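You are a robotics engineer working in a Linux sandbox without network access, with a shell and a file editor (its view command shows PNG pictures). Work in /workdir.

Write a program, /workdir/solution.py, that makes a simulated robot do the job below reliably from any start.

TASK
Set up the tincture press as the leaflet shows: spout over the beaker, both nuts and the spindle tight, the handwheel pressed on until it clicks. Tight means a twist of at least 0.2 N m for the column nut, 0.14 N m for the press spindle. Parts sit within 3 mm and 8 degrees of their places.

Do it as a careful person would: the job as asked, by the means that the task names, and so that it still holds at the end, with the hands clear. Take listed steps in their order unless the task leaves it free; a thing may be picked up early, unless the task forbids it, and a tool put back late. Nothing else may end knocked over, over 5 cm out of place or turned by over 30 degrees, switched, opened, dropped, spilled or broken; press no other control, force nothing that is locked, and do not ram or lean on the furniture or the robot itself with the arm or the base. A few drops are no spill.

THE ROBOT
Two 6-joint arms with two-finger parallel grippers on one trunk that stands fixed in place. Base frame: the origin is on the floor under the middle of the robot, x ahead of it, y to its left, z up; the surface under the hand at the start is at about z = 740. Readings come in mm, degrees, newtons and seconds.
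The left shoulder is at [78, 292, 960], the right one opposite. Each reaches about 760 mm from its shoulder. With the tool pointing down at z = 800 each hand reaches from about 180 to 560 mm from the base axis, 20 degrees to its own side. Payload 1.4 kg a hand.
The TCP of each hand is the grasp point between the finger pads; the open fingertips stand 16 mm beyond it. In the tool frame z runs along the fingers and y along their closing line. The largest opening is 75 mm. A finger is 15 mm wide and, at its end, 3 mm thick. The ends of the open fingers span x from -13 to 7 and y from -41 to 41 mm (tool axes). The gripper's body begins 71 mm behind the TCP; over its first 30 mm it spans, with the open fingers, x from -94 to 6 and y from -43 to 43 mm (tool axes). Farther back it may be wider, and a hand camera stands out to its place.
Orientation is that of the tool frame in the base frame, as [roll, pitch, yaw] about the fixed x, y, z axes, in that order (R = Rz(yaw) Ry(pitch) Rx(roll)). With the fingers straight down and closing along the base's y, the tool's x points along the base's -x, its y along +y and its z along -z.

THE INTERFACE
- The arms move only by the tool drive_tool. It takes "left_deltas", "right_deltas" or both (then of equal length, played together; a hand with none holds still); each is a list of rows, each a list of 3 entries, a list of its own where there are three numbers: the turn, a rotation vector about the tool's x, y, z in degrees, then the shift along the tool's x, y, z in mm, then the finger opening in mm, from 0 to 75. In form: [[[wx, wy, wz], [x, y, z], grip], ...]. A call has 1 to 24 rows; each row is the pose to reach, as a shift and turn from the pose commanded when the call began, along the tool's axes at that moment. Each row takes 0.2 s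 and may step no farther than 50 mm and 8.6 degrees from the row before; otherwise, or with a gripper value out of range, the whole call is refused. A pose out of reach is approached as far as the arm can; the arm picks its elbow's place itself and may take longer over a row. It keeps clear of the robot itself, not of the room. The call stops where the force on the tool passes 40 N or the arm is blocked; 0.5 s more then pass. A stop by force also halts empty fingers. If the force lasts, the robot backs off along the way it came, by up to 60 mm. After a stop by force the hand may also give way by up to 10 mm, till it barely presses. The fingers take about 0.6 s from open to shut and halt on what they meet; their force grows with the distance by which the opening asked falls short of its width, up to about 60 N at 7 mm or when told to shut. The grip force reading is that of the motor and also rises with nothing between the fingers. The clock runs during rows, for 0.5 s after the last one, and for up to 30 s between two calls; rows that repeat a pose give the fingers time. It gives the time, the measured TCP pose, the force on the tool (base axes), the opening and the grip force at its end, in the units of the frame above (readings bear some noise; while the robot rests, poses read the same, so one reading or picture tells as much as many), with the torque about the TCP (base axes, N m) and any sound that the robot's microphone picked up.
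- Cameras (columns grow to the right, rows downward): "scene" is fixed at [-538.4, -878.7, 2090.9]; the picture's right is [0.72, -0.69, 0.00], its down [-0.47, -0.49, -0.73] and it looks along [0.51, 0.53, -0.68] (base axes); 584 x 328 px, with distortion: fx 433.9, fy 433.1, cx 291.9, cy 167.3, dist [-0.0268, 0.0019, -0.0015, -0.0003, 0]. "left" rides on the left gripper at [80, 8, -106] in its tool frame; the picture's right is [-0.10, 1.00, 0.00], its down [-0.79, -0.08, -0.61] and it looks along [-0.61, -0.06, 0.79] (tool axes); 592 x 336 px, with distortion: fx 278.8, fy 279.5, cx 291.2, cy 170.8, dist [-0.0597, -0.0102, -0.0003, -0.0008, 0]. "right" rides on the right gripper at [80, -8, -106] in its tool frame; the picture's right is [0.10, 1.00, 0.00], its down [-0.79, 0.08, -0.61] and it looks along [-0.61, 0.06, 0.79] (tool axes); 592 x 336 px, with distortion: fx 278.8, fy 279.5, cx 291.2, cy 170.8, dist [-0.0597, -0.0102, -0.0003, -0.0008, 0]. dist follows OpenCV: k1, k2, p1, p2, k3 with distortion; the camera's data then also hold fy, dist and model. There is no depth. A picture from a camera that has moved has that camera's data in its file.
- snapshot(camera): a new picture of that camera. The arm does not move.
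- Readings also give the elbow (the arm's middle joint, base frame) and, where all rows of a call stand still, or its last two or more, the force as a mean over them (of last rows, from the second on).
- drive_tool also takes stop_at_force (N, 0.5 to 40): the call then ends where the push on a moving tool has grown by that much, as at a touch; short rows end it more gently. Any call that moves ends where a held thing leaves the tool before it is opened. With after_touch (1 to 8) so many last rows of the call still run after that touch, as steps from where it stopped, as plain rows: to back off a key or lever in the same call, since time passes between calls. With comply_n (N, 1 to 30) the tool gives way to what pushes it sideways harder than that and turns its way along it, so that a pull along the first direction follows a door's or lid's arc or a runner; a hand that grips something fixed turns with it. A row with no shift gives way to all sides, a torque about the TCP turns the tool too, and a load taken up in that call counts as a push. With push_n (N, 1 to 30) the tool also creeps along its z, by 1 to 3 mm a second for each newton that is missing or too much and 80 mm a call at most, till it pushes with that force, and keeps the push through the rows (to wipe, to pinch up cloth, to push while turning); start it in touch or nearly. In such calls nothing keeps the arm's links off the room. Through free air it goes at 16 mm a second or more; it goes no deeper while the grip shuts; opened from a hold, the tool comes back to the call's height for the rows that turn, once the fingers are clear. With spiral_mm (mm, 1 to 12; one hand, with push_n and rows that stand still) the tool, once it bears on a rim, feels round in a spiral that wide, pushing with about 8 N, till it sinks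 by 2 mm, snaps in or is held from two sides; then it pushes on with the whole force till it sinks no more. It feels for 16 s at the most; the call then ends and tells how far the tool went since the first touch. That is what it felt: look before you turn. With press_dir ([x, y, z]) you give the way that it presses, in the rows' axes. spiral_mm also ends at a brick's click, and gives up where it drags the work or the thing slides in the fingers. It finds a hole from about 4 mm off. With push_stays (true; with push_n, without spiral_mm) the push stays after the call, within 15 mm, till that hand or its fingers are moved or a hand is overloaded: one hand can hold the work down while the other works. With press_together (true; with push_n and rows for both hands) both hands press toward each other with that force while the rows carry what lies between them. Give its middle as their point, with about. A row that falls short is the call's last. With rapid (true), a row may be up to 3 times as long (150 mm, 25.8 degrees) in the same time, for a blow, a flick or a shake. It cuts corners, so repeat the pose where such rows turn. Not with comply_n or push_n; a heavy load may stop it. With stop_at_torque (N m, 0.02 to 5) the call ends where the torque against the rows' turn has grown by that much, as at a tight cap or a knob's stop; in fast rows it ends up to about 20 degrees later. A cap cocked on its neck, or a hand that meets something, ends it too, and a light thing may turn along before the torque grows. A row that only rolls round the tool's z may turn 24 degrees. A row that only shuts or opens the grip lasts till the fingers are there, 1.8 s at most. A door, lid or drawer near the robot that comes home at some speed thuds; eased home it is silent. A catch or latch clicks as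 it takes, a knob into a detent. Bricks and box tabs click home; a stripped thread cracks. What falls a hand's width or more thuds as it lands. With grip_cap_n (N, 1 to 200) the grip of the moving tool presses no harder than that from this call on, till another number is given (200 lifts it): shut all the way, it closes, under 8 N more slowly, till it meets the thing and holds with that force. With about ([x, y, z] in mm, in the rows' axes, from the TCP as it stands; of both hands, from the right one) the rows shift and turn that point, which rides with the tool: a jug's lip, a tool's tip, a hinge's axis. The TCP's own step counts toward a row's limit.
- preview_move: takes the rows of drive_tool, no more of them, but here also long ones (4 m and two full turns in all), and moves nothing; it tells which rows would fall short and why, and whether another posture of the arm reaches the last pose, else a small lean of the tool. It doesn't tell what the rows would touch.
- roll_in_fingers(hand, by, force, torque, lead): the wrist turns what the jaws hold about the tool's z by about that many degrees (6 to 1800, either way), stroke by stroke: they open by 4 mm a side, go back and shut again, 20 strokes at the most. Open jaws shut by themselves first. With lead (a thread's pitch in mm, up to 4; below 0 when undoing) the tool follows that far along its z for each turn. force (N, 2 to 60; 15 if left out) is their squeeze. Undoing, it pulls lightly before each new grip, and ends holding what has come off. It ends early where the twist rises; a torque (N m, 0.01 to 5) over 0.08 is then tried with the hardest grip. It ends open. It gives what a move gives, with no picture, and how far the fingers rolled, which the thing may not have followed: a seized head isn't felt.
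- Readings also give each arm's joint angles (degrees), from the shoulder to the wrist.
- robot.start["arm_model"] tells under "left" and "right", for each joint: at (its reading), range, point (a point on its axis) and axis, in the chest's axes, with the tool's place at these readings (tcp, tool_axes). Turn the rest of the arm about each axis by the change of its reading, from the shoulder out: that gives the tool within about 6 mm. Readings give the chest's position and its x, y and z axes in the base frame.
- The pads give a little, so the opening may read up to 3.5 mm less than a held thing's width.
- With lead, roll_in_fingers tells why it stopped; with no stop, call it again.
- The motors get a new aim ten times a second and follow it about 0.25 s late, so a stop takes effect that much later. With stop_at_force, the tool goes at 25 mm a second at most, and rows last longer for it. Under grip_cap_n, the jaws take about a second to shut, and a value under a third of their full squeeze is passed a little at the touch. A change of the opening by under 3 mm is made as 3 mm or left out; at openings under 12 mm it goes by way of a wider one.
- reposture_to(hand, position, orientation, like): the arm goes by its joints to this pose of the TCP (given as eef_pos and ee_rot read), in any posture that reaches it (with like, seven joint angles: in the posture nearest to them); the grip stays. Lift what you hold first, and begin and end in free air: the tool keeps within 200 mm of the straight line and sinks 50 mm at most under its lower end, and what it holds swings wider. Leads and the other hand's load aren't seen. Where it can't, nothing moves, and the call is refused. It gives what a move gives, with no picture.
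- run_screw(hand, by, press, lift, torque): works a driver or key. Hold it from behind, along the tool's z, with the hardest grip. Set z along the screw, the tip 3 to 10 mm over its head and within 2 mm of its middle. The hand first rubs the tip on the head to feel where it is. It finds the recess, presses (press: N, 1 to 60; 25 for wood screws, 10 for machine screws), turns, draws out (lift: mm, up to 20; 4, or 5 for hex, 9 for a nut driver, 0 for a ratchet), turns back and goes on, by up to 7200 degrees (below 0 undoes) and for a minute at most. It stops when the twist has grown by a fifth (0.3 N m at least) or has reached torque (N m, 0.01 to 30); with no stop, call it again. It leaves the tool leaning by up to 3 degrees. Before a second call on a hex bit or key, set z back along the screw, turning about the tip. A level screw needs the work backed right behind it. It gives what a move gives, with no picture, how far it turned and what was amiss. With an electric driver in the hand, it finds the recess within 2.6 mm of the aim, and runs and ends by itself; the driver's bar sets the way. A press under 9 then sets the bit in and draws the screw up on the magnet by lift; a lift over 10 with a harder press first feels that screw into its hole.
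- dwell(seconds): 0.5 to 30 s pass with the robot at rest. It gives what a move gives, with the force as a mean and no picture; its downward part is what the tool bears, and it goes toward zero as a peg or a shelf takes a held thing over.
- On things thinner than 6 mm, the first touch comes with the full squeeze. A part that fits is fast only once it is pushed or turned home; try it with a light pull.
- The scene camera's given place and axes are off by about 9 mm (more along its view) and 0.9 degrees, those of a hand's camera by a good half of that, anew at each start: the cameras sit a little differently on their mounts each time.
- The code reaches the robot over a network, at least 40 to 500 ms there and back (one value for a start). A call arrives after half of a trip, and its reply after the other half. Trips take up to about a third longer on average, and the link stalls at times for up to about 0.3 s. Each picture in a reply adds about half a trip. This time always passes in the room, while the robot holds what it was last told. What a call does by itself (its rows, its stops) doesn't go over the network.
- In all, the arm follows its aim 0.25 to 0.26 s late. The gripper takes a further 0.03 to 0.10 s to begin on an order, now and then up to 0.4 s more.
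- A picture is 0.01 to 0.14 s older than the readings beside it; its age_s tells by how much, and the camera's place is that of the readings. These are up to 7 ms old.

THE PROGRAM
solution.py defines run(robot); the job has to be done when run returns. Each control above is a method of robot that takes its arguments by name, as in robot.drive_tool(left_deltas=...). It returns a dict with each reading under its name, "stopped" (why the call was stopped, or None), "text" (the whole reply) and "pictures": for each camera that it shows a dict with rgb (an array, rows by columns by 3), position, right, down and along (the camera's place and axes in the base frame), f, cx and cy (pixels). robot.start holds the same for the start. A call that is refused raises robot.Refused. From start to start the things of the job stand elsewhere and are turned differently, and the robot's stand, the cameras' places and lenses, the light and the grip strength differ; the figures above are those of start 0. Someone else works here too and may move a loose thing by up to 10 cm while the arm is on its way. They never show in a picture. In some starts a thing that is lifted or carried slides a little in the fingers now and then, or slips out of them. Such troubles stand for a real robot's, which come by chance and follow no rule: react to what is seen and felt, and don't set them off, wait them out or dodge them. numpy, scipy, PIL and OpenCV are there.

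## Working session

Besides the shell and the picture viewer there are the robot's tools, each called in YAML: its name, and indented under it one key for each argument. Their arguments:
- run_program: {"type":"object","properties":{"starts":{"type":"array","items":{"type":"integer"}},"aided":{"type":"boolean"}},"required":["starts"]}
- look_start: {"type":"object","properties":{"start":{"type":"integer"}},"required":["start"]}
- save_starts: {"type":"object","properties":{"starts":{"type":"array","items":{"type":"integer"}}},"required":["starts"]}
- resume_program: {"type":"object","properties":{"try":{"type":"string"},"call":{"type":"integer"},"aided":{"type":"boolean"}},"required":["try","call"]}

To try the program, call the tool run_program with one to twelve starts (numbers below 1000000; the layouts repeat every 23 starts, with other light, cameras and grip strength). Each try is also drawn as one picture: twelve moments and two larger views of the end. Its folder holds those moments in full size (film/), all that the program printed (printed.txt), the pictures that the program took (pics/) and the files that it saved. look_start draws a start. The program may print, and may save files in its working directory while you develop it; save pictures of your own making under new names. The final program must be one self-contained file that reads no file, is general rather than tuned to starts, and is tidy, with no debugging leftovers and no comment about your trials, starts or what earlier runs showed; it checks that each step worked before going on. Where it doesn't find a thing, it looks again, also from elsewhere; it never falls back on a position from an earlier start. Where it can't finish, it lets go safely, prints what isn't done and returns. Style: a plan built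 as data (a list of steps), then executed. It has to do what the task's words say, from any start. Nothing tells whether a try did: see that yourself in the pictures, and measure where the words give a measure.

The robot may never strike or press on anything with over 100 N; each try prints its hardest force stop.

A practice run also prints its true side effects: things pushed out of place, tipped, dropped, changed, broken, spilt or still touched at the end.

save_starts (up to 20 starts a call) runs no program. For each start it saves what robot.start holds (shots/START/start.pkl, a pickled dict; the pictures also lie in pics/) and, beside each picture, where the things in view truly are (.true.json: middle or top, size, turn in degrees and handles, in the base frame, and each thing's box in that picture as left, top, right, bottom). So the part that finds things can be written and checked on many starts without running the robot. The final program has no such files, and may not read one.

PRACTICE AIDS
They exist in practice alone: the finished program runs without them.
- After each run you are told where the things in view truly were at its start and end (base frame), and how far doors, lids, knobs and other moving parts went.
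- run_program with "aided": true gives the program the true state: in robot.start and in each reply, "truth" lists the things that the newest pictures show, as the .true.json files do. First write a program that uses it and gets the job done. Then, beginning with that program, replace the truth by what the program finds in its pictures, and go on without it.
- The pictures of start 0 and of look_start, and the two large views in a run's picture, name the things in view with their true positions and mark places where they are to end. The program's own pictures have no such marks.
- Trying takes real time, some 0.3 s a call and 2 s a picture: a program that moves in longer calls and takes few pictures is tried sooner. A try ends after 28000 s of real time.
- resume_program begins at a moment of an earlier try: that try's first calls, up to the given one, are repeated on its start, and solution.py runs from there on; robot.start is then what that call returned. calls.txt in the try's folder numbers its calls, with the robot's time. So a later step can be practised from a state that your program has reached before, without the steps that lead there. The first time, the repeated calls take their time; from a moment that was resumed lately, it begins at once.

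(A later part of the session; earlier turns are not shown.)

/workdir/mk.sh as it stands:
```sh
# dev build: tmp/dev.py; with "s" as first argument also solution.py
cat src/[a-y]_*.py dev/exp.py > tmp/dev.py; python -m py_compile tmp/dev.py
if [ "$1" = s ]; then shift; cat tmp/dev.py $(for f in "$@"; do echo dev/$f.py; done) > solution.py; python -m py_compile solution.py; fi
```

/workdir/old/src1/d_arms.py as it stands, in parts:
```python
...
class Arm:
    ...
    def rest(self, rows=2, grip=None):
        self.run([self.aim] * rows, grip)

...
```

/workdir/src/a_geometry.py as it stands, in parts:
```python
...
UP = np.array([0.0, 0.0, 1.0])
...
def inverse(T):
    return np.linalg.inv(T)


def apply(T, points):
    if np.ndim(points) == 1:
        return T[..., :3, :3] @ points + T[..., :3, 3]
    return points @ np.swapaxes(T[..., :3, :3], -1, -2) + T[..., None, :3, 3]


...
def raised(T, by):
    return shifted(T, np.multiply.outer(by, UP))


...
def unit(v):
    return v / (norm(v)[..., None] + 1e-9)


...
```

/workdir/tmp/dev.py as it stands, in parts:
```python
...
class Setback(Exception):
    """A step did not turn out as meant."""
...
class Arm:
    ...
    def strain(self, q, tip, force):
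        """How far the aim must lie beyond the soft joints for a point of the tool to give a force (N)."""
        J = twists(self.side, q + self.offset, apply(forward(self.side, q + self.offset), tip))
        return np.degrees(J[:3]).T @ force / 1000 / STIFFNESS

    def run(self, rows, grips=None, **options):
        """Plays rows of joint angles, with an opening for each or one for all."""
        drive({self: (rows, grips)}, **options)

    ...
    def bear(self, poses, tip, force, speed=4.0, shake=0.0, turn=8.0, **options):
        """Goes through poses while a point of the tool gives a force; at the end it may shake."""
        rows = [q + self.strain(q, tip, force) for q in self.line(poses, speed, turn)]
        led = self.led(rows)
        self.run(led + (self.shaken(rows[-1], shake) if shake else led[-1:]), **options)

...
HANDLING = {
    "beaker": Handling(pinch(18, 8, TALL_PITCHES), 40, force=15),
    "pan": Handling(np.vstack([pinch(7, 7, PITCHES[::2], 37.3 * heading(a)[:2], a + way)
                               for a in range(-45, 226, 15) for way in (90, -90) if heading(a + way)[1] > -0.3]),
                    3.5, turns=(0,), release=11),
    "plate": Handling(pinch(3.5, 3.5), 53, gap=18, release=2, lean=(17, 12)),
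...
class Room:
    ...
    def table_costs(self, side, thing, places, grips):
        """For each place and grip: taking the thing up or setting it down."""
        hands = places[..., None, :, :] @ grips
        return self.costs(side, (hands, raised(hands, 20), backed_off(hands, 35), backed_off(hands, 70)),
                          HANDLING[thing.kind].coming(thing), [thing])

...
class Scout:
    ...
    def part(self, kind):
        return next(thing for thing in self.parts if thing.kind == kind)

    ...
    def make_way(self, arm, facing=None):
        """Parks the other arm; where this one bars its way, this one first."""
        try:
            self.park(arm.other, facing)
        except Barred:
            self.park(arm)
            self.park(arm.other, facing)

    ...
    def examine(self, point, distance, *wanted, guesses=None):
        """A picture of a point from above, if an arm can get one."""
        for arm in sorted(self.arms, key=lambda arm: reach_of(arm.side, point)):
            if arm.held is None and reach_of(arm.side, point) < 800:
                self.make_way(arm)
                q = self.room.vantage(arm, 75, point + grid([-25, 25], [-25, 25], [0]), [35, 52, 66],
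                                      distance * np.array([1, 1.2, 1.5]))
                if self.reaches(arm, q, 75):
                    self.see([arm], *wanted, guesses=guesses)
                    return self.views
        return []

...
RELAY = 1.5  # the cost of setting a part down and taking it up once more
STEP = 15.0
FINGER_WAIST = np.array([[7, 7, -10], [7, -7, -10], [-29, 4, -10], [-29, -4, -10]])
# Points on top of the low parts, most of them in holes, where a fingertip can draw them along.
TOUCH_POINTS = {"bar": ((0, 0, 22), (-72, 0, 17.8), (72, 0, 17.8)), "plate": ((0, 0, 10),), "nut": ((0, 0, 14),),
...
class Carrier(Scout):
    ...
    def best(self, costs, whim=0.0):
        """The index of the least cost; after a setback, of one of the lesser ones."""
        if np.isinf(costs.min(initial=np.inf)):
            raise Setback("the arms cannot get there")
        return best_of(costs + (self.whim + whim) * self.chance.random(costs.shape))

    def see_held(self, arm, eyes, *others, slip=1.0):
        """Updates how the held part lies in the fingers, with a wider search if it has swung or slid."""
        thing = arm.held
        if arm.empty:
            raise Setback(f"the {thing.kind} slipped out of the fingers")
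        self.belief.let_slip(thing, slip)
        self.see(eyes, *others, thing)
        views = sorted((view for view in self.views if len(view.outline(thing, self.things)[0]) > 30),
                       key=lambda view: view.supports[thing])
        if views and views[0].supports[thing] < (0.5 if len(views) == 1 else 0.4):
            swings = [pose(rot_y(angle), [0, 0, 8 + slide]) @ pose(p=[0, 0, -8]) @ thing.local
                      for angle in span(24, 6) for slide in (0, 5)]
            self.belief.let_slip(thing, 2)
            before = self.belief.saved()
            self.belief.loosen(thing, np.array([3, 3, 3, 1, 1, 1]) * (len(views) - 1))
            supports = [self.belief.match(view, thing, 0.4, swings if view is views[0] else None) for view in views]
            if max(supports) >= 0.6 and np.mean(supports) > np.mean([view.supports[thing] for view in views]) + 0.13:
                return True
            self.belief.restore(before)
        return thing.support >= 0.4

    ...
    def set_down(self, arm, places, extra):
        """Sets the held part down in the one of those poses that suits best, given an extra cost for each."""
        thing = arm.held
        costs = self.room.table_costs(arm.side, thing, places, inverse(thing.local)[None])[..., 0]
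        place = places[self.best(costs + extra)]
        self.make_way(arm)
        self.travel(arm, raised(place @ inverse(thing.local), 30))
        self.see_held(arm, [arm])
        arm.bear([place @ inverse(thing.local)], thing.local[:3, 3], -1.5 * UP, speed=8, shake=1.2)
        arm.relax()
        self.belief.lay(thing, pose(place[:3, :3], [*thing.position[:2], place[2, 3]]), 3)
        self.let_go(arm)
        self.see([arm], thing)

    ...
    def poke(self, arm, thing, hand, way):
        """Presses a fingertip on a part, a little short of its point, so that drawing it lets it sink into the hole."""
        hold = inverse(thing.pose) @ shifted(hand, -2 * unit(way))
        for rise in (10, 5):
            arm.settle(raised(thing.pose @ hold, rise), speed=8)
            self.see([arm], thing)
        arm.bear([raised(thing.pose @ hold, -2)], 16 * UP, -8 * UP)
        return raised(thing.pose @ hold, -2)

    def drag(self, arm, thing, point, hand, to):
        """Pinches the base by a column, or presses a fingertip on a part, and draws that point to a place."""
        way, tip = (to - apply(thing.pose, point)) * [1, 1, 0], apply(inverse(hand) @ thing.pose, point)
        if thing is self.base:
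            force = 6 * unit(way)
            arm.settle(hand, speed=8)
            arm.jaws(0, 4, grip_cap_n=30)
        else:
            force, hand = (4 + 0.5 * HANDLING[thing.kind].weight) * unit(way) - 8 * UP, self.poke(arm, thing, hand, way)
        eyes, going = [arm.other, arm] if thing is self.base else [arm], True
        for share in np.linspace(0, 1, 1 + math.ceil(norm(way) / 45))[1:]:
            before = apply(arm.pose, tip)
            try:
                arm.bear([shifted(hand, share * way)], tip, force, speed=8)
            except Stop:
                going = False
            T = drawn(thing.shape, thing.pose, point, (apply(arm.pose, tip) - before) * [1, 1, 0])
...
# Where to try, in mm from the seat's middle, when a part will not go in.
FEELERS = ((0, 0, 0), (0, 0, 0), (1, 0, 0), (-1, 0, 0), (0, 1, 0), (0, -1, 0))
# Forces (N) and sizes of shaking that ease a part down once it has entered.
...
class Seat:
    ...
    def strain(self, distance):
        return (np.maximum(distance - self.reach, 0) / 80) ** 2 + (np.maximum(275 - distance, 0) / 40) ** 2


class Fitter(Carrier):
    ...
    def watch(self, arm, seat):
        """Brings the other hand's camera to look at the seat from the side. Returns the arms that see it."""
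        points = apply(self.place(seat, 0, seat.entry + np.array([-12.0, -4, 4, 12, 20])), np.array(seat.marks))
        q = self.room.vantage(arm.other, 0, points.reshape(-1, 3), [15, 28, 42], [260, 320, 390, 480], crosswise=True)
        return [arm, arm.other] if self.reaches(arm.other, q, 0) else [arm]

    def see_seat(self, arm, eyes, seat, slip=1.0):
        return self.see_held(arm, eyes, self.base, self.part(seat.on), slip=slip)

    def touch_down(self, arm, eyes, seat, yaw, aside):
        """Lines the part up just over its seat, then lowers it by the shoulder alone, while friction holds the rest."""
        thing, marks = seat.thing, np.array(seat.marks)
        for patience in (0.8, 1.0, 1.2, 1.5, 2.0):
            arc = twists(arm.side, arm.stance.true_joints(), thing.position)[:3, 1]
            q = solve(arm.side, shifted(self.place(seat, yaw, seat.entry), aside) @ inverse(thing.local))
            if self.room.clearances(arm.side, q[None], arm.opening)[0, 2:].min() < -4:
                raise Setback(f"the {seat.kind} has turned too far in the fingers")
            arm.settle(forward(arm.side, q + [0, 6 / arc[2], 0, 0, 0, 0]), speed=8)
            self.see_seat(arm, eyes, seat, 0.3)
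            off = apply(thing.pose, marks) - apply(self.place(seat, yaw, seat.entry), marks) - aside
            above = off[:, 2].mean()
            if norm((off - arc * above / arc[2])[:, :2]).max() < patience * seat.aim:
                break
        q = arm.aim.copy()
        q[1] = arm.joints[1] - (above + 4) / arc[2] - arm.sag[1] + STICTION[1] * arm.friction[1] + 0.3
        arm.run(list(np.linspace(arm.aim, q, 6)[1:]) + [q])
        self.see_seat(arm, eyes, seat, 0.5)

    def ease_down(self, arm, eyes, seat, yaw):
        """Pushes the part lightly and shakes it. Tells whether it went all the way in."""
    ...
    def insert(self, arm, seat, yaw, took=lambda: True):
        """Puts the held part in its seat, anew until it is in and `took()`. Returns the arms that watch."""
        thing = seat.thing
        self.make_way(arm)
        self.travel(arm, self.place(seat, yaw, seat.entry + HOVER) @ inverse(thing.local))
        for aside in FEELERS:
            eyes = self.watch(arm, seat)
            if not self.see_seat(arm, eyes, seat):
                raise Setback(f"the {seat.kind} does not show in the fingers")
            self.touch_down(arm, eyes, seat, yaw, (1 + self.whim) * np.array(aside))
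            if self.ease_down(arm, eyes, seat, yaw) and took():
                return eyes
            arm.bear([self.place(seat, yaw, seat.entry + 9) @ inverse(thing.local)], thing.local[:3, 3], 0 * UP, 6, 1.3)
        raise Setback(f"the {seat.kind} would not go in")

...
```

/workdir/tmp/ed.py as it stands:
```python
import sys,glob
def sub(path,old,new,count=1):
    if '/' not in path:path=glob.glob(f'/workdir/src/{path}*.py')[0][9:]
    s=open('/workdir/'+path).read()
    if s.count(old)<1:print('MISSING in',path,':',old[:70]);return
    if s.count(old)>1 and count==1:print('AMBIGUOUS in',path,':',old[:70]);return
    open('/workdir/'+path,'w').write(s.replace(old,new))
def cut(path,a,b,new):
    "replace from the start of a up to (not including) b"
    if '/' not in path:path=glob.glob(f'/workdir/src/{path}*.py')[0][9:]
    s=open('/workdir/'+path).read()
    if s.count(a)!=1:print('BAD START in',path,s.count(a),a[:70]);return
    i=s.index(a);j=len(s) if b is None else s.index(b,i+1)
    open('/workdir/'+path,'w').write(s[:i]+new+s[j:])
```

```bash
cd /workdir/tmp; cat > e28.py <<'E'
from ed import *
# gentler fingertip press
sub('e_','''    def run(self, rows''','''    def bearable(self, tip, force):
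        """As much of a force as the arm gives without bending so far that the robot takes it for blocked."""
        return force * min(1, 5.3 / np.abs(self.strain(self.joints, tip, force)).max())

    def run(self, rows''')
sub('i_','''        arm.bear([raised(thing.pose @ hold, -2)], 16 * UP, -8 * UP)
        return raised(thing.pose @ hold, -2)''','''        hand = raised(thing.pose @ hold, -2)
        with contextlib.suppress(Stop):
            arm.bear([hand], FINGERTIP, arm.bearable(FINGERTIP, -8 * UP))
        return hand''')
sub('i_','''            force, hand = (4 + 0.5 * HANDLING[thing.kind].weight) * unit(way) - 8 * UP, self.poke(arm, thing, hand, way)''',
'''            hand = self.poke(arm, thing, hand, way)
            force = (4 + 0.5 * HANDLING[thing.kind].weight) * unit(way) + arm.bearable(FINGERTIP, -8 * UP)''')
sub('i_','''STEP = 15.0
''','''STEP = 15.0
FINGERTIP = np.array([0.0, 0, 16])
''')
# swing search on doubt
sub('i_','''    def see_held(self, arm, eyes, *others, slip=1.0):
        """Updates how the held part lies in the fingers, with a wider search if it has swung or slid."""''','''    def see_held(self, arm, eyes, *others, slip=1.0, doubt=False):
        """Updates how the held part lies in the fingers, with a wider search if it may have swung or slid."""''')
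sub('i_','''        if views and views[0].supports[thing] < (0.5 if len(views) == 1 else 0.4):''','''        if views and views[0].supports[thing] < (0.8 if doubt else 0.5 if len(views) == 1 else 0.4):''')
sub('i_','''            if max(supports) >= 0.6 and np.mean(supports) > np.mean([view.supports[thing] for view in views]) + 0.13:
                return True''','''            gain = np.mean(supports) - np.mean([view.supports[thing] for view in views])
            if max(supports) >= 0.6 and gain > (0.1 if doubt else 0.13):
                return True''')
sub('j_','''    def see_seat(self, arm, eyes, seat, slip=1.0):
        return self.see_held(arm, eyes, self.base, self.part(seat.on), slip=slip)''','''    def see_seat(self, arm, eyes, seat, slip=1.0, doubt=False):
        return self.see_held(arm, eyes, self.base, self.part(seat.on), slip=slip, doubt=doubt)''')
sub('j_','''        """Lines the part up just over its seat, then lowers it by the shoulder alone, while friction holds the rest."""''','''        """Lines the part up just over its seat, then lowers it by the shoulder alone, while friction holds the rest.

        Returns how far beside the seat's middle it has landed.
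        """''')
sub('j_','''        self.see_seat(arm, eyes, seat, 0.5)
''','''        self.see_seat(arm, eyes, seat, 0.5)
        return (apply(thing.pose, marks) - apply(self.place(seat, yaw), marks)).mean(0) * [1, 1, 0]
''')
cut('j_','        for aside in FEELERS:','            if self.ease_down(','''        drift = np.zeros(3)
        for number, aside in enumerate((1 + self.whim) * FEELERS):
            eyes = self.watch(arm, seat)
            if not self.see_seat(arm, eyes, seat, doubt=number in (1, 3)):
                raise Setback(f"the {seat.kind} does not show in the fingers")
            landed = self.touch_down(arm, eyes, seat, yaw, aside - drift)
            drift = np.clip(drift + 0.5 * np.clip(landed - aside, -2, 2), -2, 2)
''')
sub('j_','FEELERS = ((0, 0, 0), (0, 0, 0), (1, 0, 0), (-1, 0, 0), (0, 1, 0), (0, -1, 0))','FEELERS = np.array([[0, 0, 0], [0, 0, 0], [1, 0, 0], [-1, 0, 0], [0, 1, 0], [0, -1, 0]])')
# set down where the hand reaches lower than the part
cut('i_','        thing = arm.held\n        costs = self.room.table_costs(arm.side, thing, places, inverse','        self.make_way(arm)','''        thing = arm.held
        for gap in (0, 5, 10):  # a part that has shifted in the fingers may no longer reach the table before the hand
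            costs = self.room.table_costs(arm.side, thing, raised(places, gap), inverse(thing.local)[None])[..., 0]
            if np.isfinite(costs + extra).any():
                break
        place = places[self.best(costs + extra)]
''')
sub('i_','''        arm.bear([place @ inverse(thing.local)], thing.local[:3, 3], -1.5 * UP, speed=8, shake=1.2)''','''        arm.bear([raised(place, gap) @ inverse(thing.local)], thing.local[:3, 3], -1.5 * UP, speed=8, shake=1.2)''')
E
python e28.py; cd ..; sh mk.sh; cat src/a_geometry.py; sed -n 1,16p src/c_vision.py; sed -n 42,53p src/c_vision.py; sed -n 100,198p src/c_vision.py;  sed -n 235,256p src/c_vision.py
```

```text
import contextlib
import functools
import itertools
import math
import re
from dataclasses import dataclass, field, replace

import cv2
import numpy as np
from scipy.linalg import block_diag
from scipy.optimize import least_squares
from scipy.spatial.transform import Rotation

# ---------------------------------------------------------------- geometry (mm, degrees)

TABLE = 740.0
UP = np.array([0.0, 0.0, 1.0])
DOWN = np.diag([-1.0, 1.0, -1.0])


def spin(axis, angle):
    """The turn round a coordinate axis. Like most helpers here, it also takes arrays."""
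    a, i, j = np.radians(angle), (axis + 1) % 3, (axis + 2) % 3
    R = np.zeros(a.shape + (3, 3))
    R[..., axis, axis] = 1
    R[..., i, i] = R[..., j, j] = np.cos(a)
    R[..., j, i], R[..., i, j] = np.sin(a), -np.sin(a)
    return R


rot_x, rot_y, rot_z = (functools.partial(spin, axis) for axis in range(3))


def rot(vector):
    return cv2.Rodrigues(np.radians(np.asarray(vector, float)))[0]


def rotvec(R):
    return Rotation.from_matrix(R).as_rotvec(degrees=True)


def pose(R=np.eye(3), p=np.zeros(3)):
    T = np.zeros(np.broadcast_shapes(R.shape[:-2], np.shape(p)[:-1]) + (4, 4))
    T[..., :3, :3], T[..., :3, 3], T[..., 3, 3] = R, p, 1
    return T


def inverse(T):
    return np.linalg.inv(T)


def apply(T, points):
    if np.ndim(points) == 1:
        return T[..., :3, :3] @ points + T[..., :3, 3]
    return points @ np.swapaxes(T[..., :3, :3], -1, -2) + T[..., None, :3, 3]


def shifted(T, by):
    return pose(T[..., :3, :3], T[..., :3, 3] + by)


def raised(T, by):
    return shifted(T, np.multiply.outer(by, UP))


def turned(T, angle, about):
    """T after a turn round the vertical through a point."""
    R = rot_z(angle)
    return pose(R, about - (R @ about[..., None])[..., 0]) @ T


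def tipped(T, rise):
    """T, and poses that lean to all sides a little above it."""
    return [T] + [raised(T, rise) @ pose(rot(12 * heading(angle))) for angle in range(0, 360, 60)]


def between(A, B, t):
    return pose(A[:3, :3] @ rot(rotvec(A[:3, :3].T @ B[:3, :3]) * t), A[:3, 3] * (1 - t) + B[:3, 3] * t)


def on_table(x, y, yaw=0.0):
    return pose(rot_z(yaw), [x, y, TABLE])


def hand_pose(p, yaw, pitch):
    """The fingers close level and point `pitch` off straight down, towards `yaw`."""
    return pose(rot_z(yaw) @ rot_y(np.negative(pitch)) @ DOWN, p)


def wrap(angle, period=360.0):
    return (angle + period / 2) % period - period / 2


def bearing(v):
    return np.degrees(np.arctan2(v[..., 1], v[..., 0]))


def heading(angle):
    return rot_z(angle)[..., 0]


def yaw_of(T):
    return bearing(T[..., :3, 0])


def tilt_of(T):
    return np.degrees(np.arccos(np.clip(T[..., 2, 2], -1, 1)))


def norm(v):
    return np.sqrt(np.square(v).sum(-1))


def unit(v):
    return v / (norm(v)[..., None] + 1e-9)


def grid(*axes):
    return np.stack(np.meshgrid(*axes, indexing="ij"), -1).reshape(-1, len(axes))


def span(half, step):
    n = int(half / step + 1e-6)
    return np.arange(-n, n + 1) * step


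def best_of(costs):
    return np.unravel_index(costs.argmin(), costs.shape)


# ---------------------------------------------------------------- arm kinematics

SIGN = {"left": 1, "right": -1}
LOW = np.array([-148.0, -88, 2, -88, 2, -118])
HIGH = np.array([173.0, 118, 175, 88, 178, 118])
UPPER_ARM, FOREARM, WRIST = 264.0, np.array([245.0, 0, 60]), 74.0
HAND = np.array([44.0, 0, 166.3])


def shoulder(side):
    return np.array([60.0, 300.0 * SIGN[side], 960.0])


def chain(side, q):
    """A point on each joint's axis, the axes, and the tool's pose."""
    s = SIGN[side]
    A1 = rot_z(-s * q[..., 0])
    A2 = A1 @ rot_y(q[..., 1])
    A3 = A2 @ rot_y(q[..., 2] - 90)
    A4 = A3 @ rot_y(q[..., 3] - 90)
    A5 = A4 @ rot_x(s * (q[..., 4] - 90))
    R = A5 @ rot_z(s * q[..., 5]) @ DOWN
    p2 = shoulder(side) + 20 * A1[..., 0]
    p3 = p2 + UPPER_ARM * A2[..., 2]
    p4 = p3 + A3 @ FOREARM
    p5 = p4 - WRIST * A4[..., 2]
    axes = [-s * A1[..., 2], A1[..., 1], A1[..., 1], A1[..., 1], s * A4[..., 0], s * A5[..., 2]]
    return np.stack([p2 - 20 * A1[..., 0], p2, p3, p4, p5, p5], -2), np.stack(axes, -2), pose(R, p5 + R @ HAND)


def forward(side, q):
    return chain(side, q)[2]


def solve(side, T):
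    """The joint angles for a tool pose. Where it is too far away, the elbow comes out stretched."""
    s = SIGN[side]
    w = T[..., :3, 3] - T[..., :3, :3] @ HAND - shoulder(side)
    azimuth = bearing(w)
    M = rot_z(-azimuth) @ T[..., :3, :3] @ DOWN
    lean = np.arctan2(M[..., 0, 2], M[..., 2, 2])
    swing = np.arcsin(np.clip(-M[..., 1, 2], -1, 1))
    roll = np.arctan2(M[..., 1, 0], M[..., 1, 1])
    r, z = norm(w[..., :2]) - 20 + WRIST * np.sin(lean), w[..., 2] + WRIST * np.cos(lean)
    fore = norm(FOREARM)
    bend = np.arccos(np.clip((r * r + z * z - UPPER_ARM ** 2 - fore ** 2) / (2 * UPPER_ARM * fore), -1, 1))
    q2 = np.degrees(np.arctan2(r, z) - np.arctan2(fore * np.sin(bend), UPPER_ARM + fore * np.cos(bend)))
    q3 = np.degrees(bend + math.atan2(FOREARM[2], FOREARM[0]))
    return np.stack([-s * azimuth, q2, q3, np.degrees(lean) + 180 - q2 - q3,
                     90 + s * np.degrees(swing), s * np.degrees(roll)], -1)


def slack(q):
    """How many degrees the joints are from their limits and the elbow from being stretched."""
    return np.minimum(np.minimum(q - LOW, HIGH - q).min(-1), 0.6 * (q[..., 2] - 24))


def twists(side, q, about):
    """Per degree of each joint: the shift of a point riding on the tool, and the tool's turn."""
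    points, axes, _ = chain(side, q)
    return np.vstack([np.radians(np.cross(axes, about - points)).T, axes.T])


# ---------------------------------------------------------------- pictures

FAR = 9999.0


def picture_pose(picture):
    return pose(np.c_[picture["right"], picture["down"], picture["along"]], picture["position"])


def screw_motion(x):
    return pose(rot(x[3:]), x[:3])


@dataclass(eq=False)


@dataclass(eq=False)
class Mount:
    """A camera's pose on its gripper."""
    local: np.ndarray

    def nudge(self, step):
        self.local = self.local @ screw_motion(step)


@dataclass(eq=False)
        self.free_depth = np.full(self.rgb.shape[:2], FAR, np.float32)
        self.edge_maps, self.supports = {}, {}

    def camera(self):
        return self.stance.tool() @ self.arm.mount.local

    def project(self, points):
        """Pixels of points given in the camera's frame."""
        z = np.maximum(points[..., 2], 1.0)
        x, y = points[..., 0] / z, points[..., 1] / z
        r = np.minimum(x * x + y * y, 2.4)
        k1, k2, p1, p2, k3 = self.lens
        gain = 1 + r * (k1 + r * (k2 + r * k3))
        return np.stack([x * gain + 2 * p1 * x * y + p2 * (r + 2 * x * x),
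                         y * gain + p1 * (r + 2 * y * y) + 2 * p2 * x * y], -1) * self.focal + self.centre

    def pixels(self, points):
        return self.project(apply(inverse(self.camera()), points))

    def depths(self, hulls):
        """Per pixel, from which depth on one of the convex hulls hides things."""
        depth, to_camera = np.full(self.rgb.shape[:2], FAR, np.float32), inverse(self.camera())
        for points in sorted((apply(to_camera, hull) for hull in hulls), key=lambda points: -points[:, 2].min()):
            ahead, behind = points[points[:, 2] > 10, None], points[points[:, 2] <= 10]
            if len(ahead):
                cuts = behind + (ahead - behind) * (10 - behind[:, 2:]) / (ahead - behind)[..., 2:]
                corners = self.project(np.vstack([*ahead, *cuts])).round().astype(np.int32)
                cv2.fillConvexPoly(depth, cv2.convexHull(corners), points[:, 2].min())
        return depth

    def cover_robot(self, other):
        """Marks what the gripper, the arms and the robot's platform hide."""
        own = [apply(self.stance.tool(), hull) for hull in gripper_hulls(self.arm.side, self.stance.opening)]
        rest = self.stance.hulls()[0][:1] + sum(other.hulls(), [])
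        rest += [grid([100, 162], [y, y + 50], [850, 895]) for y in range(-450, 450, 50)]
        self.free_depth = cv2.erode(self.depths(rest) * (self.depths(own) == FAR), np.ones((7, 7), np.uint8))

    def index(self, uv):
        ij = np.clip(uv + 0.5, 0, self.size - 1).astype(int)
        return ij[..., 1], ij[..., 0]

    def shows(self, uv, depth):
        return (uv > 3).all(-1) & (uv < self.size - 4).all(-1) & (self.free_depth[self.index(uv)] > depth)

    def sample(self, uv, image=None):
        image = self.image if image is None else image
        found = cv2.remap(image, uv.reshape(len(uv), -1, 2).astype(np.float32), None, cv2.INTER_LINEAR,
                          borderMode=cv2.BORDER_REPLICATE)
        return found.reshape(uv.shape[:-1] + image.shape[2:])

    def linearise(self, to_camera, points, directions):
        """Pixels of edge points, the edges' normals, and how the pixels move with the points."""
        local = apply(to_camera, points)
        uv = self.project(local)
        moves = (self.project(local[:, None] + 0.05 * to_camera[:3, :3].T) - uv[:, None]) / 0.05
        along = unit(np.einsum("nik,ni->nk", moves, directions))
        return uv, along[:, ::-1] * [1, -1], moves

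    def stripes(self):
        """How much bluer each pixel is than its surroundings."""
        blue = np.log((self.image[..., 2] + 15) / (self.image[..., 0] + 15))
        return cv2.GaussianBlur(blue, (0, 0), 1.4) - cv2.GaussianBlur(blue, (0, 0), 5)

    def find_edges(self, uv, normals, looks, reach):
        """How far along its normal each edge lies from where it is expected, and how clear it is."""
        steps = np.arange(-reach - 2, reach + 2.01, 0.5)
        along = normals[:, ::-1] * [1, -1]
        across = (uv[:, None, None] + steps[:, None, None] * normals[:, None, None]
                  + np.array([-1.5, 0, 1.5])[:, None] * along[:, None, None])
        profile = self.sample(across).mean(2)
        step_edge = norm(profile[:, 5:-3] - profile[:, 3:-5])
        line = 0.6 * norm(profile[:, 4:-4] - (profile[:, 8:] + profile[:, :-8]) / 2)
        stripe = 300 * self.sample(across[:, 4:-4], self.stripes).mean(2).clip(0) if STRIPE in looks else 0
        strength, steps = np.choose(looks[:, None], (step_edge, line, stripe)), steps[4:-4]
        peak = np.zeros(strength.shape, bool)
        peak[:, 1:-1] = (strength[:, 1:-1] >= strength[:, :-2]) & (strength[:, 1:-1] > strength[:, 2:])
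        best = np.clip((np.sqrt(strength) * peak * np.exp(-(steps / reach) ** 2)).argmax(1), 1, len(steps) - 2)
        rows = np.arange(len(best))
        a, b, c = strength[rows, best - 1], strength[rows, best], strength[rows, best + 1]
        shift = steps[best] + 0.25 * (a - c) / np.minimum(a - 2 * b + c, -1e-6) * peak[rows, best]
        return shift, np.clip((b / (3 + 0.05 * profile.mean((1, 2))) - 0.7) / 1.5, 0, 1) * peak[rows, best]

    def edge_score(self, uv, normals, looks, blur):
        """How much the picture looks like an edge with that normal near those pixels, up to 1."""
        if blur not in self.edge_maps:
            smooth = cv2.GaussianBlur(self.image, (0, 0), 0.7)
            level = 8 * (2 + 0.04 * cv2.GaussianBlur(smooth.mean(2), (0, 0), 3))
            gx, gy = cv2.Sobel(smooth, -1, 1, 0), cv2.Sobel(smooth, -1, 0, 1)
            xx, xy, yy = ((a * b).sum(2) / level ** 2 for a, b in ((gx, gx), (gx, gy), (gy, gy)))
            power = [xx * c * c + 2 * xy * c * s + yy * s * s for c, s, _ in heading(np.arange(8) * 22.5).tolist()]
            maps = np.array([p / (1 + p) for p in power], np.float32)
            maps = [*(maps - 0.8 * np.roll(maps, 4, 0)), np.tanh(self.stripes / 0.08)]
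            maps = np.array([cv2.GaussianBlur(m * (self.free_depth != 0), (0, 0), blur) for m in maps])
            maps[:, [0, -1]] = maps[:, :, [0, -1]] = 0
            self.edge_maps[blur] = (maps * 120).astype(np.int8)
        sector = np.round(np.arctan2(normals[..., 1], normals[..., 0]) * 8 / math.pi).astype(int) % 8
        return self.edge_maps[blur][(np.where(looks == STRIPE, 8, sector), *self.index(uv))] / np.float32(120)

    score = np.zeros(len(shifts))
    for view in views[:3]:
        points, directions = (column[::2] for column in finger_points(view))
        normals = view.linearise(inverse(nominal), points, directions)[1]
        uv = view.project(apply(inverse(nominal), points - shifts[:, None]))
        grey = np.log(view.image.mean(2) + 15)
        contrast = view.sample(uv + 2 * normals, grey) - view.sample(uv - 2 * normals, grey)
        score += np.clip(contrast * SIGN[side] * np.repeat(FINGER_DARK_SIDE, 7), -0.6, 0.6).mean(1)
    x = np.r_[shifts[score.argmax()], 0, 0, 0]
    prior = np.array([5, 4, 5, 0.3, 0.3, 0.3]) ** -2.0
    for reach in (4, 3, 2, 2, 2):
        H, b = np.diag(prior), -prior * x
        for view in views:
            points, directions = finger_points(view)
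            uv, normals, moves = view.linearise(inverse(mount(x)), points, directions)
            shift, clear = view.find_edges(uv, normals, np.full(len(uv), EDGE), reach)
            slope = np.einsum("nik,nk->ni", moves, normals)
            J = -np.c_[slope, np.radians(np.cross(points - mount(x)[:3, 3], slope))]
            weight = clear * view.shows(uv, 0) / (1 + (shift / (0.2 * reach)) ** 2) * 8 / len(views)
            H, b = H + J.T @ (J * weight[:, None]), b + J.T @ (weight * shift)
        x = x + np.linalg.solve(H, b)
    return mount(x)
```

```bash
cd /workdir; ls; wc -l src/*.py; awk 'length>120' src/*.py | wc -l; cat mk.sh; cat dev/mk2.sh
```

```text
__pycache__
dev
mk.sh
old
pics
runs
shots
solution.py
src
start0
tmp
   191 src/a_geometry.py
   250 src/b_shapes.py
   256 src/c_vision.py
   230 src/d_belief.py
   247 src/e_arms.py
   324 src/f_planning.py
   188 src/g_finding.py
   181 src/h_scout.py
   373 src/i_carrier.py
   333 src/j_fitter.py
    74 src/k_plan.py
  2647 total
19
# dev build: tmp/dev.py; with "s" as first argument also solution.py
cat src/[a-y]_*.py dev/exp.py > tmp/dev.py; python -m py_compile tmp/dev.py
if [ "$1" = s ]; then shift; cat tmp/dev.py $(for f in "$@"; do echo dev/$f.py; done) > solution.py; python -m py_compile solution.py; fi
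# usage: mk2.sh L ... ; runs mocks two at a time
sh mk.sh
printf '%s\n' "$@" | xargs -P2 -I{} sh -c 'python dev/mock.py {} > tmp/m{}.txt 2>&1'
for a in "$@"; do tail -${N:-3} tmp/m$a.txt; grep -h "FAIL\|SETB\|Error\|MOCK\|^  File" tmp/mock/$a/notes.txt | tail -${K:-8} | cut -c1-170; done
```

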